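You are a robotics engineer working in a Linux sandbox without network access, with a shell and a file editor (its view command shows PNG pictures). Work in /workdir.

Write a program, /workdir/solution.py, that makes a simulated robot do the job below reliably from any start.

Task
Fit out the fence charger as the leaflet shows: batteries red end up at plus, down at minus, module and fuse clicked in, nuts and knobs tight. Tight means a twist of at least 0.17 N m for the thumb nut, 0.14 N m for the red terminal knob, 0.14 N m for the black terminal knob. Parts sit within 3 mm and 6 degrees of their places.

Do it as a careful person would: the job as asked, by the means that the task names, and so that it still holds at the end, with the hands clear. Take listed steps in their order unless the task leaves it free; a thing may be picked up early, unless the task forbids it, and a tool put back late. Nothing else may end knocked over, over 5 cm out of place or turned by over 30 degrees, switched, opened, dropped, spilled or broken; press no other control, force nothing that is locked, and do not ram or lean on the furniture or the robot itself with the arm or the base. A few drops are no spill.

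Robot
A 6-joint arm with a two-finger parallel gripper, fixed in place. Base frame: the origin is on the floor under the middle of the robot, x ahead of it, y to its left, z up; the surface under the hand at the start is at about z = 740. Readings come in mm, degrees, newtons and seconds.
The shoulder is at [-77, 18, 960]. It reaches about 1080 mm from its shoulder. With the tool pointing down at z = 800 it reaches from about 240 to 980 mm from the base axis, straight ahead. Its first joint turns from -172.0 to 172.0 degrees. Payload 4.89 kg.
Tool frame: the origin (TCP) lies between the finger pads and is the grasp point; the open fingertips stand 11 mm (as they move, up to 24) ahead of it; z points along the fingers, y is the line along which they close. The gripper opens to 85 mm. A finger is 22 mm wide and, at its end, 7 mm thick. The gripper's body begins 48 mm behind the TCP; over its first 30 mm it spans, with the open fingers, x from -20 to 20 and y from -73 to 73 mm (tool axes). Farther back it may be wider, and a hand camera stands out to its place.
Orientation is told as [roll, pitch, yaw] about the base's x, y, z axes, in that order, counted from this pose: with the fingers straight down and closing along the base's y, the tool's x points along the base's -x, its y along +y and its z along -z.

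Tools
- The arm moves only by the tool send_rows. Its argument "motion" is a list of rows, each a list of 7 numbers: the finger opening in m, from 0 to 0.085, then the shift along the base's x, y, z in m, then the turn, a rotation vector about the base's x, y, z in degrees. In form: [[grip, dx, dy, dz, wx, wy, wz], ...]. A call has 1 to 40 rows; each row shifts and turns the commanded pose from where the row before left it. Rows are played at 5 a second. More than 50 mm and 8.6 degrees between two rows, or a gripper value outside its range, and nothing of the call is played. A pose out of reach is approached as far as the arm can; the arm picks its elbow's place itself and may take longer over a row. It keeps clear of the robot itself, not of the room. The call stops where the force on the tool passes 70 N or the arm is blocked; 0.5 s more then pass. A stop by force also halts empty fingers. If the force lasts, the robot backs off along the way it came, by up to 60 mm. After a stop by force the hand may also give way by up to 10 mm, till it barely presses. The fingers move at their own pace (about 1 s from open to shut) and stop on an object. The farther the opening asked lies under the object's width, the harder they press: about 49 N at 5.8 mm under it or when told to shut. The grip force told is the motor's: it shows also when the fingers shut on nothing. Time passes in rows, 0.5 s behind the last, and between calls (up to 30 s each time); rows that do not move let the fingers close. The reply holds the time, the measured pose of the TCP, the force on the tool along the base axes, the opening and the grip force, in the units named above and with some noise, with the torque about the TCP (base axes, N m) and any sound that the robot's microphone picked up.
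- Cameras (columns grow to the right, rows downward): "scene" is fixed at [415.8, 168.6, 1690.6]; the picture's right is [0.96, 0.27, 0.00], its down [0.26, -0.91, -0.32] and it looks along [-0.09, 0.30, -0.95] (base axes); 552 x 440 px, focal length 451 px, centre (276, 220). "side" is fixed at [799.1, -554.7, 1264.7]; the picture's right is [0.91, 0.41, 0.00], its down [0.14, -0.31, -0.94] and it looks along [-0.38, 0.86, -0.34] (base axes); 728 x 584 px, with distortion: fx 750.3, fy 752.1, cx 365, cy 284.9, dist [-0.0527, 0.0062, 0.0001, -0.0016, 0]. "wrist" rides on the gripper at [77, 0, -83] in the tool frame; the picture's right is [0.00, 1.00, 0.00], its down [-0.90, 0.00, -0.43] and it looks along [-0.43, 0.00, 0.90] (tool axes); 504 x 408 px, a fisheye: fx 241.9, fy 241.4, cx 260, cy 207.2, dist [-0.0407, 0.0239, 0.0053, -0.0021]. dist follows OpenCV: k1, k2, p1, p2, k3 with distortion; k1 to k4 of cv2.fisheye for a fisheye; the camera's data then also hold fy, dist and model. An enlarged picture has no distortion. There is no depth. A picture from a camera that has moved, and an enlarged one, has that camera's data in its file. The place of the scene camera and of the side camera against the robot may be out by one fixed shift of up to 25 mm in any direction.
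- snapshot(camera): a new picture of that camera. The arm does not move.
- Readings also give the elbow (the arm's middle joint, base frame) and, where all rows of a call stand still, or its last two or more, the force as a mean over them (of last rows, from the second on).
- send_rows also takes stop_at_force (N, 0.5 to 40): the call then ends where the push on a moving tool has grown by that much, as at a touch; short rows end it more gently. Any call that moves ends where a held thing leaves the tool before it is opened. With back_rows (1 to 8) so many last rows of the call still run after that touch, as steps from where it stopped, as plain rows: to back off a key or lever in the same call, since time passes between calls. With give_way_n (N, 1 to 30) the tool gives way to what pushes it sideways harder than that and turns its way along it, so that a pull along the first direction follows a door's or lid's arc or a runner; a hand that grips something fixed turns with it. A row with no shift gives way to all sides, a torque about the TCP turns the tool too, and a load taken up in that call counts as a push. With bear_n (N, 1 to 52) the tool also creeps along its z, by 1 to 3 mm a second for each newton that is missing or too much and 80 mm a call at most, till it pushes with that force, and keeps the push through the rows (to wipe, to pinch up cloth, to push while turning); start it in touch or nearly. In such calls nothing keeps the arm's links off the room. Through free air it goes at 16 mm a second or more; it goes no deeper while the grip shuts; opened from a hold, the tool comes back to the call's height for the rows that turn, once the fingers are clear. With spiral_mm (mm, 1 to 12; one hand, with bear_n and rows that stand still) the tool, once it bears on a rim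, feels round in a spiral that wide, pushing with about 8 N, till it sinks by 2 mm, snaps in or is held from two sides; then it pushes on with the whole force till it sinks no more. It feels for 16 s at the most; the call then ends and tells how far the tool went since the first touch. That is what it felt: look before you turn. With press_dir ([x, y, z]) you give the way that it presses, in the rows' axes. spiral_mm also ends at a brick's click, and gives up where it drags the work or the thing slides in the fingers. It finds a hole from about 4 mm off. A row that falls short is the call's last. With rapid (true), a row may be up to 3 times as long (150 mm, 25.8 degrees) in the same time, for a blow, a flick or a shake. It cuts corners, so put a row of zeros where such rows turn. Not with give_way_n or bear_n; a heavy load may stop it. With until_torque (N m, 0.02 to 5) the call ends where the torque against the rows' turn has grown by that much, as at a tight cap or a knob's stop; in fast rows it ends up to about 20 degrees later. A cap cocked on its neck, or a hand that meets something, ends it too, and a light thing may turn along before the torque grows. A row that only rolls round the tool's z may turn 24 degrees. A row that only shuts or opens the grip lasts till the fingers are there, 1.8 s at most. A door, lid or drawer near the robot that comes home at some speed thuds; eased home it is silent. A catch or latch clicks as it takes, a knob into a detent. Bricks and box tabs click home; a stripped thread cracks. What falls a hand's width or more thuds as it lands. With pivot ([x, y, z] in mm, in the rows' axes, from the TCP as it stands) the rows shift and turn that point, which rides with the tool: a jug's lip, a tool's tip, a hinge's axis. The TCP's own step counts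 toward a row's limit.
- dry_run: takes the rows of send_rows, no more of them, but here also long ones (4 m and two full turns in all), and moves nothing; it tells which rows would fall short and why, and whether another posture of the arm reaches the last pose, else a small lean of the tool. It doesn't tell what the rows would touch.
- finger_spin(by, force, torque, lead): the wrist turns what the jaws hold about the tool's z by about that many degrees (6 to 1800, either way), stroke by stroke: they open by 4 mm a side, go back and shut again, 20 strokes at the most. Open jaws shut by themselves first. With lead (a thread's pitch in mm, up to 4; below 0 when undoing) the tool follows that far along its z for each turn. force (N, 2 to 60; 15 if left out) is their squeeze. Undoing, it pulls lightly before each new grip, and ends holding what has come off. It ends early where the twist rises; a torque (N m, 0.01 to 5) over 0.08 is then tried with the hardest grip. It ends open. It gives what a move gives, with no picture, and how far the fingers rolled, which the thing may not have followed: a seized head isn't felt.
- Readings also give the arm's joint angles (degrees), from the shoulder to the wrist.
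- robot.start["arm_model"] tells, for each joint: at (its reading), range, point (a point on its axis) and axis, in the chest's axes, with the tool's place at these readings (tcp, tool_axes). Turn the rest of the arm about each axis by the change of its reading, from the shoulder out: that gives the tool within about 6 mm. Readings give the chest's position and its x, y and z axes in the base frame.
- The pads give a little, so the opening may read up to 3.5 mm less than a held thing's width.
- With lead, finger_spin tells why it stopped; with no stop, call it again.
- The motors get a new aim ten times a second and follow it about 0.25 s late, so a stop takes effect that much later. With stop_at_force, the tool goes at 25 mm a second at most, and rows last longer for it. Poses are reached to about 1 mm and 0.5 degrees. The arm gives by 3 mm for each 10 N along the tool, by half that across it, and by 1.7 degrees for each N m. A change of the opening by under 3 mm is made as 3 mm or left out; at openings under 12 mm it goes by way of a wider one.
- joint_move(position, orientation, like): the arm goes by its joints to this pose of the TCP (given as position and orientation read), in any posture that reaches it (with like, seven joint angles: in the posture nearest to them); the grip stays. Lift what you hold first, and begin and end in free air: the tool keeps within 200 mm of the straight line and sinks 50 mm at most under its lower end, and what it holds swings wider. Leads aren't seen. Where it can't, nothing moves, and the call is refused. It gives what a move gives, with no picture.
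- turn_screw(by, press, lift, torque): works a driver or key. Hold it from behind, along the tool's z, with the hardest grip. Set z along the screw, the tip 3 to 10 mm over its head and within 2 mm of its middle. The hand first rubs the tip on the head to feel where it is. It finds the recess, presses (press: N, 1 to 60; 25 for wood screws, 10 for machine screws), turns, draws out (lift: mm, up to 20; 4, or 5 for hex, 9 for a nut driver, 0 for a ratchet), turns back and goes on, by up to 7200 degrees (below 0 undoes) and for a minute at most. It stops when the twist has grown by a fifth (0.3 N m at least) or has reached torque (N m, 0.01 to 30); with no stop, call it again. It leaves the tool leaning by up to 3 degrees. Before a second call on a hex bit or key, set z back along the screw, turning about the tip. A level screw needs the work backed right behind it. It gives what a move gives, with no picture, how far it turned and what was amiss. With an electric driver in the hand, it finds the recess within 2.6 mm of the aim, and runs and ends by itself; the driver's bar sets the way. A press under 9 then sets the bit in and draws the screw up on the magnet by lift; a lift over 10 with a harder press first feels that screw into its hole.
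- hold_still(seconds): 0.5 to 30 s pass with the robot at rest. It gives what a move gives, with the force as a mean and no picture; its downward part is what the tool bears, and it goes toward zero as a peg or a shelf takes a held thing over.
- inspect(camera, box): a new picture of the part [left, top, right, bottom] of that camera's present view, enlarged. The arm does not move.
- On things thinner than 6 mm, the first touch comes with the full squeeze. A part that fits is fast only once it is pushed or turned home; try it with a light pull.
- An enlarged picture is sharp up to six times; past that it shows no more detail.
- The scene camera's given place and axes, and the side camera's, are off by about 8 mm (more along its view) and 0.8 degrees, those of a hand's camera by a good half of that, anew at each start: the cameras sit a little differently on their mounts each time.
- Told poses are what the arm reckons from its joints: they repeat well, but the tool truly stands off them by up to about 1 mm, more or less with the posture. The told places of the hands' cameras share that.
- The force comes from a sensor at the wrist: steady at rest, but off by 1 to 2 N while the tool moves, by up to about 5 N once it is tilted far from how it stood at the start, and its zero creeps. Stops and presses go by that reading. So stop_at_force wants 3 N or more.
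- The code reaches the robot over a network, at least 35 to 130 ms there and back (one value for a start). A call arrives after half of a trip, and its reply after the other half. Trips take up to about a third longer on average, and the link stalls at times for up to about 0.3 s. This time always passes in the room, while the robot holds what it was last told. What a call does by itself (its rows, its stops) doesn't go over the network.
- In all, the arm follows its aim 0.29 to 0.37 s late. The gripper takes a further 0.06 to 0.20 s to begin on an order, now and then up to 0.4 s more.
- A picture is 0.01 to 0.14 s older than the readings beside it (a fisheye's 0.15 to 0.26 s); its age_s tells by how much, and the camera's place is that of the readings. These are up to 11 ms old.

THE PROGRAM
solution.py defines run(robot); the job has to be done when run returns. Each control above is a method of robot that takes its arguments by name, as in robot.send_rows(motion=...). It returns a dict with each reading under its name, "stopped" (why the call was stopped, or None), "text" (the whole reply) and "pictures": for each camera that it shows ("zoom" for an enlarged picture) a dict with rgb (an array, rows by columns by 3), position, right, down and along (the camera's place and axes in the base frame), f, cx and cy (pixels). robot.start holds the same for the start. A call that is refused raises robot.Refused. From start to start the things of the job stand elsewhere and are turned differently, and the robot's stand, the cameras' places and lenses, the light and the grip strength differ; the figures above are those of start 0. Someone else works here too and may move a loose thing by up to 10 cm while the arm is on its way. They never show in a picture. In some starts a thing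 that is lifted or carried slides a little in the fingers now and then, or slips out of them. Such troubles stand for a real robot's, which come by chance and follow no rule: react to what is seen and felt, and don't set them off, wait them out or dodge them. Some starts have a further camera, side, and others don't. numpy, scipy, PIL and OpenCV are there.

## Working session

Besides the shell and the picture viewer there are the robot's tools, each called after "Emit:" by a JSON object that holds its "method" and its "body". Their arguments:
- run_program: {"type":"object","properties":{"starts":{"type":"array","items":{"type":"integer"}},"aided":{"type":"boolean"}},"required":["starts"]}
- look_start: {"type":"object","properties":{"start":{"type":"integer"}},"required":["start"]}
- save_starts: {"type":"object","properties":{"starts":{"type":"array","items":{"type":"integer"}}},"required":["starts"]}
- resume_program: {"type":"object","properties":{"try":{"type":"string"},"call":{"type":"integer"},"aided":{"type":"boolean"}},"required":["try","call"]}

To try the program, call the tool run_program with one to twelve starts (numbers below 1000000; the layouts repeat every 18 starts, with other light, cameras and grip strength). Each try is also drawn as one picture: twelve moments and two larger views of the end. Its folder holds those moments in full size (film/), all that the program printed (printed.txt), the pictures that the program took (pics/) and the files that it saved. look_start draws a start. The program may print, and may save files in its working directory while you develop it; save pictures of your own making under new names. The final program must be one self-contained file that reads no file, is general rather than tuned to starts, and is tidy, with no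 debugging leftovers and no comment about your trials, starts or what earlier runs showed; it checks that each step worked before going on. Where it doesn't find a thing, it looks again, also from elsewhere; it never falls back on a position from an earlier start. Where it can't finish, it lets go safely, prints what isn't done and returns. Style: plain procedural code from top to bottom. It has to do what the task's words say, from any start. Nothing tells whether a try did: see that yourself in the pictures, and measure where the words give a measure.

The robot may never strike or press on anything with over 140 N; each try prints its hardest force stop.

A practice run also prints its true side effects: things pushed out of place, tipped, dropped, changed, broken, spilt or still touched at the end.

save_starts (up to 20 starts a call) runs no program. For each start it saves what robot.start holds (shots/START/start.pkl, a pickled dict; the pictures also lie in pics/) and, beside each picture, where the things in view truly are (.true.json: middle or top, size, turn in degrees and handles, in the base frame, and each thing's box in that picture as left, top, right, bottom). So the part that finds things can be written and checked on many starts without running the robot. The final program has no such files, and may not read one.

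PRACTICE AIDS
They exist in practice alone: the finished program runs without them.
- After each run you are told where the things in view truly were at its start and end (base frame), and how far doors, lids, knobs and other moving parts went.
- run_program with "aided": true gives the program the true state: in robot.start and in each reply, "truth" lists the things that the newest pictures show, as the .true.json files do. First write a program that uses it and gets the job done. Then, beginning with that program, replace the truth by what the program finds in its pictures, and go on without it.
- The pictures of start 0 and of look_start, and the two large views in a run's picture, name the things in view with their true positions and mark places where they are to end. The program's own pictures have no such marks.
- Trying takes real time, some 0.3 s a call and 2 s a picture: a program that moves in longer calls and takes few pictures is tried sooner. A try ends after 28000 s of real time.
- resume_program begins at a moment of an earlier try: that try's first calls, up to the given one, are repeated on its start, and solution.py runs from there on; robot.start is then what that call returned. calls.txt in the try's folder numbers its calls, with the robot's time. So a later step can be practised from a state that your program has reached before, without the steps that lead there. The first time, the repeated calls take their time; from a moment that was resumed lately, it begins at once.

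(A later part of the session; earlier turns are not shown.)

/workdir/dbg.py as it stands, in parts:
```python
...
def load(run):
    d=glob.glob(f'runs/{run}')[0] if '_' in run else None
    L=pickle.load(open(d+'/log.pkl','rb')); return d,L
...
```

Emit:
{"method": "run_program", "body": {"starts": [258,264,265,266,267,268,269,276,287,293], "aided": true}}

```text
start 258: the program ran to its end; ended at 1144 s after 638 calls; force stops 0; side effects: none; picture: runs/021_start258/film.png
truly, at the start (base frame, mm): fence charger case middle [613.0, 201.0, 785.0], turned -82.0 degrees; battery middle [535.0, 523.0, 762.0], turned -90.0 degrees; battery middle [533.0, 467.0, 762.0], turned -90.0 degrees; battery middle [533.0, 411.0, 762.0], turned -90.0 degrees; battery middle [627.0, 523.0, 762.0], turned -90.0 degrees; battery middle [627.0, 467.0, 762.0], turned -90.0 degrees; battery middle [625.0, 411.0, 762.0], turned -90.0 degrees; battery cover middle [549.0, -232.0, 761.0], turned -160.0 degrees; thumb nut middle [320.0, 186.0, 747.0], turned -55.0 degrees; thumb nut middle [439.0, 256.0, 747.0], turned 129.0 degrees; red terminal knob middle [471.0, 53.0, 751.0], turned 94.0 degrees; black terminal knob middle [446.0, 134.0, 751.0], turned -72.0 degrees; pulse module middle [696.0, 8.0, 755.0], turned -69.0 degrees; blade fuse middle [491.0, -5.0, 744.0], turned -50.0 degrees
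truly, at the end (base frame, mm): fence charger case middle [612.0, 200.0, 785.0], turned -82.0 degrees; battery middle [634.0, 216.0, 779.0], turned 140.0 degrees; battery middle [574.0, 303.0, 779.0], turned 110.0 degrees; battery middle [627.0, 263.0, 779.0], turned 112.0 degrees; battery middle [581.0, 257.0, 779.0], turned 140.0 degrees; battery middle [622.0, 309.0, 779.0], turned 64.0 degrees; battery middle [588.0, 210.0, 779.0], turned 97.0 degrees; battery cover middle [604.0, 259.0, 809.0], turned -82.0 degrees; thumb nut middle [615.0, 184.0, 821.0], turned -72.0 degrees; thumb nut middle [594.0, 335.0, 821.0], turned 122.0 degrees; red terminal knob middle [584.0, 130.0, 799.0], turned 103.0 degrees; black terminal knob middle [591.0, 74.0, 799.0], turned -80.0 degrees; pulse module middle [660.0, 89.0, 802.0], turned -82.0 degrees; blade fuse middle [653.0, 143.0, 794.0], turned -82.0 degrees; leaflet middle [843.0, 117.0, 873.0], turned -95.0 degrees
638 1144s Done: the fence charger is fitted out.
calls 638 clock 1144.2 real 1124 cpu 45

start 264: the program ran to its end; ended at 1022 s after 556 calls; force stops 0; side effects: none; picture: runs/021_start264/film.png
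truly, at the start (base frame, mm): fence charger case middle [360.0, 633.0, 785.0], turned 118.0 degrees; battery middle [79.0, 819.0, 762.0], turned -45.0 degrees; battery middle [117.0, 778.0, 762.0], turned -45.0 degrees; battery middle [157.0, 739.0, 762.0], turned -45.0 degrees; battery middle [144.0, 884.0, 762.0], turned -45.0 degrees; battery middle [184.0, 844.0, 762.0], turned -45.0 degrees; battery middle [222.0, 804.0, 762.0], turned -45.0 degrees; battery cover middle [546.0, 311.0, 761.0], turned -109.0 degrees; thumb nut middle [165.0, 515.0, 747.0], turned 12.0 degrees; thumb nut middle [209.0, 538.0, 747.0], turned -116.0 degrees; red terminal knob middle [320.0, 474.0, 751.0], turned -11.0 degrees; black terminal knob middle [224.0, 388.0, 751.0], turned 140.0 degrees; pulse module middle [530.0, 495.0, 770.0], turned -45.0 degrees; blade fuse middle [300.0, 388.0, 744.0], turned -58.0 degrees
truly, at the end (base frame, mm): fence charger case middle [359.0, 633.0, 785.0], turned 118.0 degrees; battery middle [344.0, 611.0, 779.0], turned 145.0 degrees; battery middle [430.0, 550.0, 779.0], turned 157.0 degrees; battery middle [385.0, 633.0, 779.0], turned 180.0 degrees; battery middle [388.0, 528.0, 779.0], turned 129.0 degrees; battery middle [408.0, 592.0, 779.0], turned 163.0 degrees; battery middle [367.0, 570.0, 779.0], turned 160.0 degrees; battery cover middle [387.0, 581.0, 809.0], turned -62.0 degrees; thumb nut middle [423.0, 513.0, 821.0], turned -20.0 degrees; thumb nut middle [352.0, 648.0, 821.0], turned -132.0 degrees; red terminal knob middle [362.0, 710.0, 799.0], turned 3.0 degrees; black terminal knob middle [335.0, 759.0, 799.0], turned 153.0 degrees; pulse module middle [276.0, 722.0, 802.0], turned -62.0 degrees; blade fuse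 middle [302.0, 673.0, 794.0], turned 118.0 degrees; leaflet middle [579.0, 769.0, 873.0], turned -43.0 degrees
556 1022s Done: the fence charger is fitted out.
calls 556 clock 1021.7 real 1074 cpu 40

start 265: the program ran to its end; ended at 1038 s after 528 calls; force stops 0; side effects: none; picture: runs/021_start265/film.png
truly, at the start (base frame, mm): fence charger case middle [478.0, 648.0, 785.0], turned -52.0 degrees; battery middle [150.0, 819.0, 762.0], turned -45.0 degrees; battery middle [188.0, 778.0, 762.0], turned -45.0 degrees; battery middle [228.0, 739.0, 762.0], turned -45.0 degrees; battery middle [215.0, 884.0, 762.0], turned -45.0 degrees; battery middle [254.0, 844.0, 762.0], turned -45.0 degrees; battery middle [293.0, 804.0, 762.0], turned -45.0 degrees; battery cover middle [723.0, 306.0, 761.0], turned -123.0 degrees; thumb nut middle [232.0, 502.0, 747.0], turned -36.0 degrees; thumb nut middle [414.0, 488.0, 747.0], turned -39.0 degrees; red terminal knob middle [324.0, 505.0, 751.0], turned 42.0 degrees; black terminal knob middle [463.0, 416.0, 751.0], turned -122.0 degrees; pulse module middle [627.0, 369.0, 755.0], turned -32.0 degrees; blade fuse middle [399.0, 378.0, 744.0], turned -111.0 degrees
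truly, at the end (base frame, mm): fence charger case middle [478.0, 647.0, 785.0], turned -52.0 degrees; battery middle [488.0, 672.0, 779.0], turned 170.0 degrees; battery middle [394.0, 718.0, 779.0], turned 157.0 degrees; battery middle [460.0, 709.0, 779.0], turned 141.0 degrees; battery middle [423.0, 679.0, 779.0], turned 170.0 degrees; battery middle [432.0, 746.0, 779.0], turned 94.0 degrees; battery middle [452.0, 643.0, 779.0], turned 140.0 degrees; battery cover middle [441.0, 694.0, 809.0], turned -52.0 degrees; thumb nut middle [395.0, 754.0, 821.0], turned -56.0 degrees; thumb nut middle [488.0, 634.0, 821.0], turned -45.0 degrees; red terminal knob middle [488.0, 571.0, 799.0], turned 34.0 degrees; black terminal knob middle [522.0, 527.0, 799.0], turned -115.0 degrees; pulse module middle [575.0, 573.0, 802.0], turned 128.0 degrees; blade fuse middle [541.0, 617.0, 794.0], turned -53.0 degrees; leaflet middle [573.0, 869.0, 873.0], turned -50.0 degrees
528 1038s Done: the fence charger is fitted out.
calls 528 clock 1037.6 real 1016 cpu 40

start 266: the program ran to its end; ended at 1071 s after 577 calls; force stops 0; side effects: none; picture: runs/021_start266/film.png
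truly, at the start (base frame, mm): fence charger case middle [336.0, 711.0, 785.0], turned -38.0 degrees; battery middle [79.0, 890.0, 762.0], turned -45.0 degrees; battery middle [117.0, 849.0, 762.0], turned -45.0 degrees; battery middle [157.0, 809.0, 762.0], turned -45.0 degrees; battery middle [144.0, 955.0, 762.0], turned -45.0 degrees; battery middle [184.0, 915.0, 762.0], turned -45.0 degrees; battery middle [222.0, 874.0, 762.0], turned -45.0 degrees; battery cover middle [709.0, 533.0, 761.0], turned 74.0 degrees; thumb nut middle [147.0, 577.0, 747.0], turned -135.0 degrees; thumb nut middle [199.0, 567.0, 747.0], turned 113.0 degrees; red terminal knob middle [239.0, 501.0, 751.0], turned 78.0 degrees; black terminal knob middle [296.0, 528.0, 751.0], turned 79.0 degrees; pulse module middle [530.0, 566.0, 770.0], turned -45.0 degrees; blade fuse middle [349.0, 397.0, 744.0], turned 12.0 degrees
truly, at the end (base frame, mm): fence charger case middle [336.0, 711.0, 785.0], turned -38.0 degrees; battery middle [340.0, 738.0, 779.0], turned -174.0 degrees; battery middle [237.0, 759.0, 779.0], turned 155.0 degrees; battery middle [303.0, 767.0, 779.0], turned 154.0 degrees; battery middle [266.0, 797.0, 779.0], turned 110.0 degrees; battery middle [273.0, 730.0, 779.0], turned 165.0 degrees; battery middle [311.0, 700.0, 779.0], turned 156.0 degrees; battery cover middle [289.0, 748.0, 809.0], turned 141.0 degrees; thumb nut middle [229.0, 796.0, 821.0], turned -149.0 degrees; thumb nut middle [348.0, 702.0, 821.0], turned 90.0 degrees; red terminal knob middle [364.0, 641.0, 799.0], turned 68.0 degrees; black terminal knob middle [408.0, 606.0, 799.0], turned 86.0 degrees; pulse module middle [447.0, 664.0, 802.0], turned -38.0 degrees; blade fuse middle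 [404.0, 698.0, 795.0], turned -38.0 degrees; leaflet middle [429.0, 935.0, 873.0], turned -41.0 degrees
577 1071s Done: the fence charger is fitted out.
calls 577 clock 1071.3 real 1077 cpu 38

start 267: the program ran to its end; ended at 1066 s after 581 calls; force stops 0; side effects: none; picture: runs/021_start267/film.png
truly, at the start (base frame, mm): fence charger case middle [334.0, 616.0, 785.0], turned -34.0 degrees; battery middle [44.0, 784.0, 762.0], turned -45.0 degrees; battery middle [82.0, 743.0, 762.0], turned -45.0 degrees; battery middle [122.0, 703.0, 762.0], turned -45.0 degrees; battery middle [109.0, 849.0, 762.0], turned -45.0 degrees; battery middle [148.0, 809.0, 762.0], turned -45.0 degrees; battery middle [187.0, 768.0, 762.0], turned -45.0 degrees; battery cover middle [621.0, 339.0, 761.0], turned -177.0 degrees; thumb nut middle [146.0, 624.0, 747.0], turned -43.0 degrees; thumb nut middle [227.0, 493.0, 747.0], turned 58.0 degrees; red terminal knob middle [320.0, 445.0, 751.0], turned -134.0 degrees; black terminal knob middle [303.0, 393.0, 751.0], turned 159.0 degrees; pulse module middle [517.0, 404.0, 755.0], turned -140.0 degrees; blade fuse middle [441.0, 333.0, 744.0], turned -3.0 degrees
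truly, at the end (base frame, mm): fence charger case middle [334.0, 616.0, 785.0], turned -34.0 degrees; battery middle [337.0, 643.0, 779.0], turned -178.0 degrees; battery middle [232.0, 657.0, 779.0], turned 159.0 degrees; battery middle [297.0, 669.0, 779.0], turned 157.0 degrees; battery middle [271.0, 630.0, 779.0], turned -155.0 degrees; battery middle [259.0, 696.0, 779.0], turned 114.0 degrees; battery middle [310.0, 604.0, 779.0], turned 139.0 degrees; battery cover middle [284.0, 649.0, 809.0], turned -34.0 degrees; thumb nut middle [221.0, 692.0, 821.0], turned -47.0 degrees; thumb nut middle [347.0, 607.0, 821.0], turned 39.0 degrees; red terminal knob middle [368.0, 548.0, 799.0], turned -138.0 degrees; black terminal knob middle [414.0, 516.0, 799.0], turned 156.0 degrees; pulse module middle [449.0, 577.0, 802.0], turned -33.0 degrees; blade fuse middle [403.0, 608.0, 794.0], turned -34.0 degrees; leaflet middle [555.0, 729.0, 873.0], turned -49.0 degrees
581 1066s Done: the fence charger is fitted out.
calls 581 clock 1066.2 real 1066 cpu 45

start 268: the program ran to its end; ended at 1020 s after 567 calls; force stops 0; side effects: none; picture: runs/021_start268/film.png
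truly, at the start (base frame, mm): fence charger case middle [459.0, 636.0, 785.0], turned -37.0 degrees; battery middle [150.0, 819.0, 762.0], turned -45.0 degrees; battery middle [188.0, 778.0, 762.0], turned -45.0 degrees; battery middle [228.0, 739.0, 762.0], turned -45.0 degrees; battery middle [215.0, 884.0, 762.0], turned -45.0 degrees; battery middle [254.0, 844.0, 762.0], turned -45.0 degrees; battery middle [293.0, 804.0, 762.0], turned -45.0 degrees; battery cover middle [625.0, 258.0, 761.0], turned 121.0 degrees; thumb nut middle [161.0, 590.0, 747.0], turned -21.0 degrees; thumb nut middle [358.0, 540.0, 747.0], turned -72.0 degrees; red terminal knob middle [425.0, 507.0, 751.0], turned -142.0 degrees; black terminal knob middle [324.0, 444.0, 751.0], turned 92.0 degrees; pulse module middle [601.0, 495.0, 770.0], turned -45.0 degrees; blade fuse middle [559.0, 452.0, 762.0], turned -45.0 degrees
truly, at the end (base frame, mm): fence charger case middle [458.0, 635.0, 785.0], turned -37.0 degrees; battery middle [461.0, 662.0, 779.0], turned -175.0 degrees; battery middle [359.0, 681.0, 779.0], turned 157.0 degrees; battery middle [424.0, 690.0, 779.0], turned 142.0 degrees; battery middle [386.0, 719.0, 779.0], turned 111.0 degrees; battery middle [396.0, 652.0, 779.0], turned -175.0 degrees; battery middle [433.0, 624.0, 779.0], turned 142.0 degrees; battery cover middle [410.0, 672.0, 809.0], turned -37.0 degrees; thumb nut middle [471.0, 625.0, 821.0], turned -44.0 degrees; thumb nut middle [350.0, 717.0, 821.0], turned -81.0 degrees; red terminal knob middle [488.0, 565.0, 799.0], turned -150.0 degrees; black terminal knob middle [532.0, 531.0, 799.0], turned 85.0 degrees; pulse module middle [571.0, 590.0, 802.0], turned -37.0 degrees; blade fuse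 middle [527.0, 623.0, 795.0], turned -37.0 degrees; leaflet middle [598.0, 820.0, 873.0], turned -43.0 degrees
567 1020s Done: the fence charger is fitted out.
calls 567 clock 1020.3 real 1076 cpu 37

start 269: the program ran to its end; ended at 1048 s after 555 calls; force stops 0; side effects: none; picture: runs/021_start269/film.png
truly, at the start (base frame, mm): fence charger case middle [628.0, 121.0, 785.0], turned -89.0 degrees; battery middle [535.0, 473.0, 762.0], turned -90.0 degrees; battery middle [533.0, 417.0, 762.0], turned -90.0 degrees; battery middle [533.0, 361.0, 762.0], turned -90.0 degrees; battery middle [627.0, 473.0, 762.0], turned -90.0 degrees; battery middle [627.0, 417.0, 762.0], turned -90.0 degrees; battery middle [625.0, 361.0, 762.0], turned -90.0 degrees; battery cover middle [695.0, -210.0, 761.0], turned 15.0 degrees; thumb nut middle [477.0, 312.0, 747.0], turned -88.0 degrees; thumb nut middle [404.0, 212.0, 747.0], turned -164.0 degrees; red terminal knob middle [403.0, 145.0, 751.0], turned -73.0 degrees; black terminal knob middle [502.0, 92.0, 751.0], turned 22.0 degrees; pulse module middle [625.0, -75.0, 770.0], turned -90.0 degrees; blade fuse middle [565.0, -75.0, 762.0], turned -90.0 degrees
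truly, at the end (base frame, mm): fence charger case middle [627.0, 121.0, 785.0], turned -89.0 degrees; battery middle [648.0, 228.0, 779.0], turned 164.0 degrees; battery middle [602.0, 228.0, 779.0], turned 103.0 degrees; battery middle [649.0, 182.0, 779.0], turned 103.0 degrees; battery middle [602.0, 181.0, 779.0], turned 148.0 degrees; battery middle [650.0, 135.0, 779.0], turned 118.0 degrees; battery middle [603.0, 134.0, 779.0], turned 88.0 degrees; battery cover middle [626.0, 180.0, 809.0], turned 91.0 degrees; thumb nut middle [624.0, 257.0, 821.0], turned -111.0 degrees; thumb nut middle [628.0, 105.0, 821.0], turned 165.0 degrees; red terminal knob middle [591.0, 54.0, 799.0], turned -88.0 degrees; black terminal knob middle [592.0, -2.0, 799.0], turned 14.0 degrees; pulse module middle [662.0, 4.0, 802.0], turned -89.0 degrees; blade fuse middle [661.0, 60.0, 794.0], turned -89.0 degrees; leaflet middle [847.0, 160.0, 873.0], turned -99.0 degrees
555 1048s Done: the fence charger is fitted out.
calls 555 clock 1047.7 real 1098 cpu 51

start 276: the program ran to its end; ended at 1187 s after 659 calls; force stops 0; side effects: none; picture: runs/021_start276/film.png
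truly, at the start (base frame, mm): fence charger case middle [613.0, 201.0, 785.0], turned -82.0 degrees; battery middle [535.0, 523.0, 762.0], turned -90.0 degrees; battery middle [533.0, 467.0, 762.0], turned -90.0 degrees; battery middle [533.0, 411.0, 762.0], turned -90.0 degrees; battery middle [627.0, 523.0, 762.0], turned -90.0 degrees; battery middle [627.0, 467.0, 762.0], turned -90.0 degrees; battery middle [625.0, 411.0, 762.0], turned -90.0 degrees; battery cover middle [549.0, -232.0, 761.0], turned -160.0 degrees; thumb nut middle [320.0, 186.0, 747.0], turned -55.0 degrees; thumb nut middle [439.0, 256.0, 747.0], turned 129.0 degrees; red terminal knob middle [471.0, 53.0, 751.0], turned 94.0 degrees; black terminal knob middle [446.0, 134.0, 751.0], turned -72.0 degrees; pulse module middle [696.0, 8.0, 755.0], turned -69.0 degrees; blade fuse middle [491.0, -5.0, 744.0], turned -50.0 degrees
truly, at the end (base frame, mm): fence charger case middle [613.0, 201.0, 785.0], turned -82.0 degrees; battery middle [634.0, 217.0, 779.0], turned 137.0 degrees; battery middle [575.0, 304.0, 779.0], turned 107.0 degrees; battery middle [629.0, 264.0, 779.0], turned 104.0 degrees; battery middle [582.0, 258.0, 779.0], turned 140.0 degrees; battery middle [623.0, 311.0, 779.0], turned 65.0 degrees; battery middle [588.0, 211.0, 779.0], turned 98.0 degrees; battery cover middle [605.0, 261.0, 809.0], turned -82.0 degrees; thumb nut middle [595.0, 336.0, 821.0], turned -56.0 degrees; thumb nut middle [615.0, 185.0, 821.0], turned 77.0 degrees; red terminal knob middle [584.0, 131.0, 799.0], turned 102.0 degrees; black terminal knob middle [592.0, 75.0, 799.0], turned -80.0 degrees; pulse module middle [660.0, 89.0, 802.0], turned -82.0 degrees; blade fuse middle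 [653.0, 144.0, 794.0], turned -82.0 degrees; leaflet middle [843.0, 117.0, 873.0], turned -95.0 degrees
659 1187s Done: the fence charger is fitted out.
calls 659 clock 1187.0 real 1190 cpu 88

start 287: the program ran to its end; ended at 1008 s after 536 calls; force stops 0; side effects: none; picture: runs/021_start287/film.png
truly, at the start (base frame, mm): fence charger case middle [628.0, 121.0, 785.0], turned -89.0 degrees; battery middle [535.0, 473.0, 762.0], turned -90.0 degrees; battery middle [533.0, 417.0, 762.0], turned -90.0 degrees; battery middle [533.0, 361.0, 762.0], turned -90.0 degrees; battery middle [627.0, 473.0, 762.0], turned -90.0 degrees; battery middle [627.0, 417.0, 762.0], turned -90.0 degrees; battery middle [625.0, 361.0, 762.0], turned -90.0 degrees; battery cover middle [695.0, -210.0, 761.0], turned 15.0 degrees; thumb nut middle [477.0, 312.0, 747.0], turned -88.0 degrees; thumb nut middle [404.0, 212.0, 747.0], turned -164.0 degrees; red terminal knob middle [403.0, 145.0, 751.0], turned -73.0 degrees; black terminal knob middle [502.0, 92.0, 751.0], turned 22.0 degrees; pulse module middle [625.0, -75.0, 770.0], turned -90.0 degrees; blade fuse middle [565.0, -75.0, 762.0], turned -90.0 degrees; pillar middle [690.0, -415.0, 834.0], turned -90.0 degrees; tree spindle middle [545.0, -450.0, 854.0], turned -90.0 degrees
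truly, at the end (base frame, mm): fence charger case middle [628.0, 122.0, 785.0], turned -89.0 degrees; battery middle [648.0, 229.0, 779.0], turned 59.0 degrees; battery middle [602.0, 228.0, 779.0], turned 95.0 degrees; battery middle [650.0, 182.0, 779.0], turned 103.0 degrees; battery middle [603.0, 181.0, 779.0], turned 133.0 degrees; battery middle [651.0, 135.0, 779.0], turned 120.0 degrees; battery middle [605.0, 134.0, 779.0], turned 80.0 degrees; battery cover middle [627.0, 182.0, 809.0], turned 91.0 degrees; thumb nut middle [625.0, 258.0, 821.0], turned -111.0 degrees; thumb nut middle [629.0, 106.0, 821.0], turned 168.0 degrees; red terminal knob middle [592.0, 55.0, 799.0], turned -84.0 degrees; black terminal knob middle [593.0, -1.0, 799.0], turned 16.0 degrees; pulse module middle [663.0, 5.0, 802.0], turned -88.0 degrees; blade fuse middle [662.0, 60.0, 795.0], turned -90.0 degrees; leaflet middle [847.0, 160.0, 873.0], turned -99.0 degrees
536 1008s Done: the fence charger is fitted out.
calls 536 clock 1008.1 real 1061 cpu 51

start 293: the program ran to its end; ended at 1122 s after 632 calls; force stops 0; side effects: none; picture: runs/021_start293/film.png
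truly, at the start (base frame, mm): fence charger case middle [588.0, 258.0, 785.0], turned 108.0 degrees; battery middle [535.0, 573.0, 762.0], turned -90.0 degrees; battery middle [533.0, 517.0, 762.0], turned -90.0 degrees; battery middle [533.0, 461.0, 762.0], turned -90.0 degrees; battery middle [627.0, 573.0, 762.0], turned -90.0 degrees; battery middle [627.0, 517.0, 762.0], turned -90.0 degrees; battery middle [625.0, 461.0, 762.0], turned -90.0 degrees; battery cover middle [455.0, -177.0, 761.0], turned -46.0 degrees; thumb nut middle [449.0, 327.0, 747.0], turned -140.0 degrees; thumb nut middle [398.0, 304.0, 747.0], turned 91.0 degrees; red terminal knob middle [392.0, 212.0, 751.0], turned 24.0 degrees; black terminal knob middle [453.0, 23.0, 751.0], turned 129.0 degrees; pulse module middle [671.0, -57.0, 755.0], turned 180.0 degrees; blade fuse middle [556.0, -42.0, 744.0], turned -66.0 degrees
truly, at the end (base frame, mm): fence charger case middle [587.0, 259.0, 785.0], turned 108.0 degrees; battery middle [569.0, 240.0, 779.0], turned 105.0 degrees; battery middle [613.0, 254.0, 779.0], turned 52.0 degrees; battery middle [643.0, 164.0, 779.0], turned 152.0 degrees; battery middle [599.0, 150.0, 779.0], turned 46.0 degrees; battery middle [628.0, 209.0, 779.0], turned 154.0 degrees; battery middle [583.0, 194.0, 779.0], turned 138.0 degrees; battery cover middle [606.0, 201.0, 809.0], turned -72.0 degrees; thumb nut middle [582.0, 274.0, 821.0], turned -165.0 degrees; thumb nut middle [630.0, 130.0, 821.0], turned 50.0 degrees; red terminal knob middle [602.0, 333.0, 799.0], turned 30.0 degrees; black terminal knob middle [584.0, 386.0, 799.0], turned 166.0 degrees; pulse module middle [519.0, 360.0, 802.0], turned -72.0 degrees; blade fuse middle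 [537.0, 308.0, 794.0], turned 108.0 degrees; leaflet middle [869.0, 146.0, 873.0], turned -87.0 degrees
632 1122s Done: the fence charger is fitted out.
calls 632 clock 1121.8 real 1161 cpu 42
```

```bash
cd /workdir && grep "Trying again\|examined\|case moved\|pressed" runs/021_*/log.txt | cut -c1-200; for d in runs/021_*; do echo $d $(grep -o "tightened to [0-9.]*" $d/log.txt | cut -c14-); done; python - <<'EOF'
import pickle,glob,collections
c=collections.Counter()
for d in sorted(glob.glob('/workdir/runs/02[01]_*')):
    L=pickle.load(open(d+'/log.pkl','rb'))
    for e in L:
        r=e.get('reply') or {}
        if r.get('heard'): c[(str(r['heard'])[:60],e['by'][-2],e['by'][-3])]+=1
        for k in r:
            if k.startswith('out of'): c[(k,d)]+=1
for k,v in c.items(): print(v,k)
EOF
```

```text
runs/021_start266/log.txt:142 264s   pressed battery -0.5 
runs/021_start269/log.txt:491 908s   examined black knob [503.   91.8 753.2] [0.01 0.01 1.  ] 0.71 was [502.4  91.6 753.8] [0. 0. 1.] 0.52
runs/021_start276/log.txt:231 402s Trying again: the nut slipped out of the fingers.
runs/021_start276/log.txt:244 426s   examined nut [440.5 256.3 748.6] [-0.01 -0.01  1.  ] 0.85 was [440.4 256.1 749. ] [0. 0. 1.] 0.9
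runs/021_start276/log.txt:246 439s Trying again: the nut is no longer where it was.
runs/021_start276/log.txt:259 461s   examined nut [469.4 184.2 748.3] [0.02 0.01 1.  ] 0.81 was [469.5 184.4 749. ] [0. 0. 1.] 0.86
runs/021_start276/log.txt:328 600s   examined nut [486.3 294.8 748.3] [0.   0.01 1.  ] 0.79 was [486.4 294.7 749. ] [0. 0. 1.] 0.84
runs/021_start287/log.txt:475 870s   examined black knob [503.5  91.9 753. ] [0.01 0.   1.  ] 0.72 was [503.2  91.7 753.5] [0. 0. 1.] 0.55
runs/021_start258 0.28 0.30 0.44 0.27
runs/021_start264 0.28 0.29 0.41 0.25
runs/021_start265 0.31 0.28 0.30 0.26
runs/021_start266 0.29 0.38 0.24 0.23
runs/021_start267 0.35 0.28 0.53 0.26
runs/021_start268 0.33 0.40 0.24 0.46
runs/021_start269 0.29 0.30 0.29 0.28
runs/021_start276 0.28 0.30 0.24 0.27
runs/021_start287 0.33 0.30 0.23 0.29
runs/021_start293 0.33 0.40 0.25 0.26
40 ('snap', 'push', 'put_in')
2 ('snap', 'push', 'feel_in')
1 ('thud', 'travel', 'line_up')
```

```bash
cd /workdir && sed -n 1,330p p1.py
```

```text
"""Fits out the fence charger: batteries, cover, thumb nuts, pulse module, fuse and terminal knobs.

Everything is measured with the hand camera, which is first calibrated on the markings of the case.
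Each part is found by its colour, located by fitting its outline, measured again in the hand,
and set in by feel. Grips and paths are checked against a model of the hand, the arm and the scene.
"""
import functools
import itertools

import cv2
import numpy as np
from scipy.optimize import least_squares
from scipy.spatial import ConvexHull
from scipy.spatial.transform import Rotation

W = {}  # what is known of the robot and the scene


# ------------------------------------------------------------------ geometry
# Lengths are in mm and angles in degrees. Poses are 4 x 4 matrices.
# A twist is a shift followed by a rotation vector.

X, Y, Z = np.eye(3)
FREE = np.eye(6)
ON_TABLE = FREE[[0, 1, 5]]
UPRIGHT_MOVES = FREE[[0, 1, 2, 5]]
inv = np.linalg.inv
norm = np.linalg.norm


def shift(v):
    pose = np.eye(4)
    pose[:3, 3] = v
    return pose


def turn(v):
    pose = np.eye(4)
    pose[:3, :3] = cv2.Rodrigues(np.radians(v))[0]
    return pose


def turn_of(pose):
    return Rotation.from_matrix(pose[:3, :3]).as_rotvec(degrees=True)


def apply(pose, points):
    return np.asarray(points) @ pose[:3, :3].T + pose[:3, 3]


def heading(v):
    return np.degrees(np.arctan2(v[1], v[0]))


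def towards(angle):
    return turn(angle * Z)[:3, 0]


def wrap(angle):
    return (angle + 180) % 360 - 180


def raised(pose, height):
    return shift(height * Z) @ pose


def nudged(pose, twist):
    """The pose shifted by twist[:3] and turned about its own origin by twist[3:]."""
    result = turn(twist[3:]) @ pose
    result[:3, 3] = pose[:3, 3] + twist[:3]
    return result


def twist_between(a, b):
    return np.r_[b[:3, 3] - a[:3, 3], turn_of(b @ inv(a))]


def level_grid(middle, half, step):
    d = np.arange(-half, half + step / 2, step)
    x, y = np.meshgrid(d, d)
    return np.dstack([x, y, 0 * x]) + middle


def block(length, width, low, high, x=0., y=0., bevel=0.):
    half = np.array([length, width, high - low]) / 2
    signs = np.array([[i, j, k] for i in (-1, 1) for j in (-1, 1) for k in (-1, 1)])
    corners = np.vstack([signs * (half - bevel * (1 - axis)) for axis in (X, Y, Z)])
    return np.unique(corners + [x, y, (low + high) / 2], axis=0)


def lathe(profile, x=0., y=0.):
    a = np.radians(np.arange(0, 360, 10))
    return np.vstack([np.c_[x + r * np.cos(a), y + r * np.sin(a), z + 0 * a] for r, z in profile])


def planes_of(points):
    return np.unique(ConvexHull(points).equations.round(6), axis=0)


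def solid(points, colour=None):
    """A convex piece. Only pieces with a colour are looked for in pictures."""
    return dict(points=points, colour=colour, planes=planes_of(points), face=0)


def mark(points, colour=None, face=1):
    """A flat outline, seen from above (face 1) or from below (face -1)."""
    return dict(points=points, colour=colour, planes=None, face=face)


# ------------------------------------------------------------------ the kit
# A part's origin is the middle of its lower end, with z up (a battery's red end is its top).
# The case's origin is the middle of its top, with x towards the sockets.

UPRIGHT, ON_SIDE, ON_EDGE, UPTURNED = np.eye(4), turn(90 * X), turn(90 * Y), turn(180 * X)
CASE_HEIGHT = 48.
BORES = [(x, y) for y in (-23.6, 23.6) for x in (-107.2, -60., -12.8)]
SIGNS = [(x, np.sign(y) * 54.1) for x, y in BORES]
BORE_DEPTH, BATTERY_LENGTH = 39.8, 61.5
SEATS = {
    'cover': [shift([-60, 0, 0])],
    'nut': [shift([16, 0, 26.5]), shift([-136, 0, 26.5])],
    'module': [shift([117.1, 32, -10])],
    'fuse': [shift([62.1, 32, -10])],
    'red knob': [shift([65.9, -38, 0])],
    'black knob': [shift([122.1, -38, 0])],
}
# How far over its seat a part first meets what it goes onto or into.
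ENTRY = {'battery': BORE_DEPTH, 'cover': 18.5, 'nut': 15.5, 'module': 10, 'fuse': 10, 'red knob': 16, 'black knob': 16}
THREADED = ('nut', 'red knob', 'black knob')
ROUND = ('battery', *THREADED)
PLUGS = ('module', 'fuse')
# How far over its seat a part may be let go.
SHORT_OF_SEAT = {'battery': (10, 15, 20, 25, 29), 'cover': (0,), 'nut': (6,), 'module': (0, 4), 'fuse': (0, 4),
                 'red knob': (6,), 'black knob': (6,)}
LEAST_TWIST = {'nut': .17, 'red knob': .14, 'black knob': .14}  # N m

KNOB = [(13, 4.3), (13.3, 15.7), (12.7, 20.4), (9.5, 21.3), (5.7, 21.9), (1, 22.2)]
LEAFLET_FRONT = np.array([[x, y, z] for x in (-210., 210.) for y, z in ((0, 0), (149, 265))])
SHAPES = {
    'case': [solid(block(300, 124, -CASE_HEIGHT, 0), 'green')]
    + [solid(lathe([(3, 0), (3, 42)], *seat[:2, 3])) for seat in SEATS['nut']]
    + [solid(lathe([(3, 0), (3, 16)], *SEATS[c + ' knob'][0][:2, 3])) for c in ('red', 'black')]
    + [mark(lathe([(17, 0)], *SEATS[c + ' knob'][0][:2, 3]), c) for c in ('red', 'black')]
    + [mark(lathe([(6.4, 0)], *xy)) for xy in SIGNS]
    + [mark(block(length - line, width - line, 0, 0, *SEATS[kind][0][:2, 3]))
       for kind, length, width in (('module', 50.7, 36.7), ('fuse', 36.7, 16.7)) for line in (0, 4.4)],
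    'battery': [solid(lathe([(15.6, 0), (16.55, 1), (16.55, 41.5)]), 'blue'),
                solid(lathe([(16.55, 41.5), (16.55, 58.6), (15.6, 59.6)]), 'red'),
                mark(lathe([(4.65, BATTERY_LENGTH)])), mark(lathe([(11, 0)]), face=-1)],
    'cover': [solid(block(172, 92, 0, 26.5, bevel=.4), 'grey'), solid(block(50, 14, 26.5, 42.5))]
    + [mark(lathe([(3.75, 26.5)], x)) for x in (-76, 76)],
    'nut': [solid(lathe([(12.3, 4), (12.3, 14)]), 'brass'), solid(lathe([(8, 0), (8, 4)]), 'brass'),
            mark(lathe([(12.28, 14)]), 'brass'), mark(lathe([(4.2, 14)])),
            mark(lathe([(12.28, 4)]), 'brass', -1), mark(lathe([(8, 0)]), face=-1), mark(lathe([(4.2, 0)]), face=-1)],
    **{f'{colour} knob': [solid(lathe(KNOB), colour), solid(lathe([(8, 0), (8, 4.3)]), colour),
                          mark(lathe(KNOB[2:3])), mark(lathe([(8, 0)]), face=-1), mark(lathe([(3.9, 0)]), face=-1)]
       for colour in ('red', 'black')},
    'module': [solid(block(43.9, 29.7, 10, 48, bevel=1.1), 'orange'), solid(block(24.2, 8, 0, 10, bevel=.3), 'black'),
               mark(block(35.8, 21.6, 48, 48), 'grey')],
    'fuse': [solid(block(29, 8.9, 10, 32, bevel=.75), 'yellow'), solid(block(20, 2.5, .6, 10), 'grey')],
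    'holder': [solid(block(56, 112, 0, 16), 'brown'),
               mark(block(25.5, 9.5, 16, 16, y=30), 'dark'), mark(block(22, 4.5, 16, 16, y=-30), 'dark')],
    'leaflet': [mark(LEAFLET_FRONT, 'grey'), solid(np.vstack([LEAFLET_FRONT, LEAFLET_FRONT[::2] + 193 * Y]))],
}

# Ranges of log(red / green), log(blue / green) and log(green), counted from the table's wood.
COLOURS = {
    'wood': [(-.05, .05), (-.08, .15), (-.7, .6)],
    'brown': [(-.02, .12), (.14, .22), (-1.2, -.08)],
    'dark': [(-.4, .3), (-.1, .5), (-3., -.7)],
    'green': [(-.8, -.52), (.05, .22), (-1., .5)],
    'blue': [(-.85, -.48), (.54, 1.), (-.8, .8)],
    'red': [(.35, 1.), (.15, .42), (-1., .5)],
    'brass': [(-.26, -.07), (-.45, -.18), (-.3, 1.2)],
    'wood in brass': [(-.08, .18), (-.85, -.42), (-.5, .1)],
    'orange': [(.11, .35), (-.5, -.13), (-.4, .8)],
    'yellow': [(-.42, -.19), (-1.6, -.42), (.1, 1.3)],
    'black': [(-.42, -.24), (.28, .48), (-1.6, -.1)],
    'grey': [(-.44, -.28), (.27, .46), (.25, 1.4)],
}
# The colour and width of the patch that gives each loose thing away.
PATCHES = {
    'battery': ('blue', 28), 'cover': ('grey', 80), 'module': ('orange', 34), 'fuse': ('yellow', 14),
    'nut': ('brass', 20), 'red knob': ('red', 20), 'black knob': ('black', 18), 'holder': ('brown', 50),
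}
LEAST_SCORE = {'battery': .55, 'cover': .7, 'module': .46, 'fuse': .55, 'nut': .45, 'red knob': .55, 'black knob': .48,
               'holder': .35}
# How a thing may rest, likeliest first: orientation, height of its origin over the table,
# and the turn about the vertical after which it looks the same.
KNOB_RESTS = [(UPRIGHT, 0, 0), (turn(85 * X), 11.2, 360), (UPTURNED, 22, 0), (turn(42 * X), 5.3, 360)]
RESTS = {
    'battery': [(ON_SIDE, 22, 360), (ON_SIDE, 16.5, 360), (UPRIGHT, 0, 0), (UPTURNED, 60, 0)],
    'cover': [(UPRIGHT, 0, 180)],
    'nut': [(UPRIGHT, 0, 0), (ON_SIDE, 11.5, 360), (UPTURNED, 14, 0), (turn(45 * X), 5.6, 360)],
    'module': [(ON_SIDE, 15, 360), (UPRIGHT, 6, 180), (ON_EDGE, 22, 360), (UPTURNED, 48, 180)],
    'fuse': [(ON_SIDE, 4.5, 360), (UPRIGHT, 6, 180)],
    'red knob': KNOB_RESTS, 'black knob': KNOB_RESTS,
    'holder': [(UPRIGHT, 0, 360)],
}
# How a part may be set down on the table.
SET_DOWN = {kind: rests[:2 if kind in THREADED else 1] for kind, rests in RESTS.items()}
SET_DOWN.update(battery=RESTS['battery'][1:2], module=RESTS['module'][::2])
# Lying on the cover, the fuse can be taken with an almost level hand and so be set in almost upright.
FUSE_ON_COVER = [shift([-60, -33, 31]) @ turn(yaw * Z) @ ON_SIDE @ shift(-21 * Z) for yaw in (0, 25, -25, 45, -45)]
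# How a part is gripped: its widths along its own y and x, and the heights on its axis at which
# the fingers take it from its top, from its side and from its bottom.
KNOB_GRIP = ((25, 25), (13, 12, 12))
GRIPS = {
    'battery': ((33, 33), (44.5, 30, 15.5)), 'cover': ((14, None), (35, 35, 35)), 'nut': ((24, 24), (8, 9, 9)),
    'module': ((30, 44), (36, 29, 24)), 'fuse': ((9, 29), (25.5, 22, 20)),
    'red knob': KNOB_GRIP, 'black knob': KNOB_GRIP,
}


def size_of(kind):
    return np.ptp(np.vstack([piece['points'] for piece in SHAPES[kind]]), axis=0).max()


def length_of(kind):
    return max(piece['points'][:, 2].max() for piece in SHAPES[kind])


def middle_of(kind, pose):
    body = SHAPES[kind][0]['points']
    return apply(pose, (body.min(0) + body.max(0)) / 2)


def solids_of(kind):
    return [piece for piece in SHAPES[kind] if not piece['face']]


def planes_at(things):
    return [piece['planes'] @ inv(pose) for kind, pose in things for piece in solids_of(kind)]


def corners_at(things):
    return [apply(pose, piece['points']) for kind, pose in things for piece in solids_of(kind)]


def fitted_parts():
    return [(kind, W['case'] @ seat) for kind, seat in W['fitted']]


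# ------------------------------------------------------------------ measuring in pictures

def view_of(picture, on_hand):
    told = shift(picture['position'])
    told[:3, :3] = Rotation.from_matrix([picture['right'], picture['down'], picture['along']]).as_matrix().T
    return dict(rgb=picture['rgb'].astype(np.float32), told=told, on_hand=on_hand, hand=[], screens=[],
                f=picture['f'], centre=np.array([picture['cx'], picture['cy']]))


def eye_of(view):
    return view['told'] @ W['mount'] if view['on_hand'] else view['told']


def project(view, points):
    c = apply(inv(eye_of(view)), points)
    return view['f'] * c[..., :2] / np.maximum(c[..., 2:], 1.) + view['centre']


def on_level(view, pixel, height):
    eye = eye_of(view)
    ray = eye[:3, :3] @ np.r_[(pixel - view['centre']) / view['f'], 1]
    return eye[:3, 3] + ray * (height - eye[2, 3]) / min(ray[2], -.05)


def scale_at(view, point):
    """Pixels per mm."""
    return view['f'] / max(apply(inv(eye_of(view)), point)[2], 1.)


def frame_of(view):
    return np.array(view['rgb'].shape[1::-1])


def in_frame(view, pixels, margin=0.):
    return ((pixels > margin) & (pixels < frame_of(view) - 1 - margin)).all(-1)


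def sample(image, pixels):
    pixels = pixels.astype(np.float32)
    return cv2.remap(image, pixels[..., 0], pixels[..., 1], cv2.INTER_LINEAR, borderMode=cv2.BORDER_REPLICATE)


def covered(view, bodies):
    """A mask of the pixels that these convex bodies take up."""
    mask = np.zeros(view['rgb'].shape[:2], np.uint8)
    for corners in bodies:
        pixels = np.clip(project(view, corners), -1e4, 1e4).astype(np.int32)
        cv2.fillConvexPoly(mask, cv2.convexHull(pixels), 1)
    return cv2.dilate(mask, np.ones((5, 5), np.uint8)) > 0


def colour_map(view, name):
    """How well each pixel matches a colour, from 0 to 1."""
    if 'tones' not in view:
        rgb = cv2.GaussianBlur(view['rgb'], (0, 0), 1.)
        r, g, b = np.log(rgb + 6).transpose(2, 0, 1)
        tones = np.dstack([r - g, b - g, g])
        wood = (abs(tones[..., 0] - .42) < .14) & (abs(tones[..., 1] + .48) < .2) & (rgb[..., 0] < 245)
        if wood.mean() > .25:
            W['wood'] = np.median(tones[wood], axis=0)
        sums = np.dstack([(tones - W['wood']) * wood[..., None], np.float32(wood)])[::8, ::8]
        sums = cv2.resize(cv2.GaussianBlur(sums, (0, 0), 6), wood.shape[::-1])
        view['tones'] = tones - W['wood'] - sums[..., :3] / (sums[..., 3:] + .1)
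        view['clipped'], view['washed'] = rgb[..., 0] > 246, rgb[..., 1] > 248
    if name not in view:
        low, high = np.array(COLOURS[name], np.float32).T
        under, over = np.maximum(low - view['tones'], 0), np.maximum(view['tones'] - high, 0)
        if name in ('orange', 'yellow', 'red'):  # a clipped channel hides how strong these are
            under[..., 0] *= np.where(view['clipped'], .08, 1)
            over[..., 1] *= np.where(view['clipped'], .3, 1)
        view[name] = np.exp(-(((under + over) / np.float32([.06, .08, .15])) ** 2).sum(2))
        if name in ('yellow', 'grey'):  # in sunlight these wash out to white
            view[name] = np.maximum(view[name], np.float32(.8) * view['washed'])
        if name == 'brass':  # upright faces mirror the table
            view[name] = np.maximum(view[name], np.float32(.8) * colour_map(view, 'wood in brass'))
    return view[name]


def screened(eye, points, planes):
    """Which points a convex body hides from the eye."""
    a = planes[:, :3] @ eye + planes[:, 3] + .3
    b = points @ planes[:, :3].T + planes[:, 3] + .3
    t = a / np.where(abs(a - b) < 1e-9, 1e-9, a - b)
    enter = np.where((a > 0) & (b <= 0), t, 0).max(1)
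    leave = np.where((a <= 0) & (b > 0), t, 1).min(1)
    return (enter < leave) & ~((a > 0) & (b > 0)).any(1)
```

```bash
cd /workdir && for f in 267 268 258 266; do grep -B9 "tightened to 0.[45]\|tightened to 0.2[34]" runs/021_start$f/log.txt | grep "stroke\|tighten" | cut -c1-130; echo; done; for d in runs/01[6-9]_* runs/020_*; do grep -o "tightened to [0-9.]*" $d/log.txt 2>/dev/null| cut -c14-; done | sort -n | uniq -c | tr '\n' ' '
```

```text
458 836s   stroke 624 twist 0.01 force [-2.3  0.7  0.2] gap 24.7  
462 846s   stroke 936 twist 0.03 force [0.8 4.  0. ] gap 24.7  
466 856s   stroke 1248 twist 0.03 force [-1.9  1.2  0. ] gap 25.2  
470 867s   stroke 1560 twist 0.04 force [-2.3  0.9  0. ] gap 24.7  
474 877s   stroke 1873 twist 0.03 force [-2.8  0.6 -0.3] gap 25.2  
478 887s   stroke 2146 twist -0.24 force [-0.1  0.2  0.4] gap 24.7 stopped in row 14: the torque grew by th 
484 896s     tighten 70.9 0.195 24.7 
485 898s     tighten 72.7 0.525 24.7 
486 899s The red knob is tightened to 0.53 N m.

302 569s   stroke 1560 twist 0.0 force [ 0.2 -0.2 -2.1] gap 22.9  
306 581s   stroke 1872 twist 0.04 force [ 0.8 -2.3 -0.4] gap 22.9  
310 591s   stroke 2173 twist -0.18 force [0.4 1.1 0.1] gap 22.3 stopped in row 15: the torque grew by th 
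316 599s     tighten 70.5 0.21 23.9 
317 600s     tighten 72.6 0.24 23.9 
318 601s     tighten 75.2 0.27 23.9 
319 602s     tighten 77.4 0.27 23.9 
320 603s     tighten 79.9 0.4 23.9 
321 605s The nut is tightened to 0.40 N m.
462 822s   stroke 1249 twist 0.05 force [-0.5  4.   0.1] gap 24.8  
466 832s   stroke 1562 twist -0.01 force [-0.3  0.2 -2.2] gap 24.8  
470 844s   stroke 1874 twist -0.01 force [-0.8  0.1 -1.8] gap 25.2  
474 855s   stroke 2150 twist -0.18 force [-0.6  0.1  0.1] gap 24.8 stopped in row 14: the torque grew by th 
480 863s     tighten 70.9 0.215 24.8 
481 864s     tighten 73.3 0.245 24.8 
482 865s     tighten 75.7 0.205 24.8 
483 866s     tighten 78.1 0.245 24.8 
484 867s The red knob is tightened to 0.24 N m.
549 997s   stroke 2143 twist -0.14 force [-0.7  0.2  0.4] gap 25.2 stopped in row 13: the torque grew by th 
555 1006s     tighten 70.9 0.165 25.2 
556 1007s     tighten 73.2 0.175 25.2 
557 1008s     tighten 75.9 0.175 25.2 
558 1009s     tighten 78.2 0.175 25.2 
559 1010s     tighten 80.7 0.185 25.2 
560 1011s     tighten 83.2 0.165 25.2 
561 1012s     tighten 85.5 0.455 25.2 
562 1013s The black knob is tightened to 0.46 N m.

522 922s   stroke 625 twist 0.04 force [ 1.1  4.3 -0.1] gap 25.2  
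526 934s   stroke 938 twist 0.02 force [ 1.5  3.8 -0.5] gap 25.2  
530 946s   stroke 1252 twist 0.03 force [1.4 4.8 0. ] gap 25.2  
534 958s   stroke 1564 twist 0.03 force [1.1 4.5 0. ] gap 25.2  
538 968s   stroke 1877 twist 0.04 force [1.1 4.3 0.2] gap 24.8  
542 979s   stroke 2132 twist -0.21 force [-0.9 -0.2  0.3] gap 24.8 stopped in row 14: the torque grew by th 
548 987s     tighten 70.7 0.19 25.2 
549 988s     tighten 72.7 0.44 25.2 
550 989s The red knob is tightened to 0.44 N m.

496 922s   stroke 2151 twist -0.15 force [-0.4  1.2  0.4] gap 24.8 stopped in row 13: the torque grew by th 
502 930s     tighten 70.8 0.17 25.2 
503 931s     tighten 73.1 0.21 25.2 
504 932s     tighten 75.4 0.2 25.2 
505 934s     tighten 78.2 0.24 25.2 
506 935s     tighten 80.4 0.22 25.2 
507 936s     tighten 83.2 0.2 25.2 
508 937s     tighten 85.3 0.22 25.2 
509 938s The red knob is tightened to 0.24 N m.
564 1054s     tighten 70.9 0.08 25.2 
565 1056s     tighten 75.5 0.13 25.2 
566 1057s     tighten 80.3 0.18 25.2 
567 1058s     tighten 82.8 0.2 25.2 
568 1059s     tighten 85.2 0.21 25.2 
569 1060s     tighten 87.8 0.23 25.2 
570 1061s     tighten 90.3 0.23 25.2 
571 1062s     tighten 92.9 0.22 25.6 
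572 1064s The black knob is tightened to 0.23 N m.

      2 0.21       2 0.22       3 0.23       2 0.24      11 0.25       6 0.26       2 0.27       5 0.28      11 0.29      10 0.30       4 0.31       6 0.32       6 0.33       4 0.34       3 0.35       5 0.36       2 0.38       1 0.39       3 0.40       2 0.46       2 0.48       2 0.49       1 0.52       1 0.59       1 0.60       1 0.67 
```

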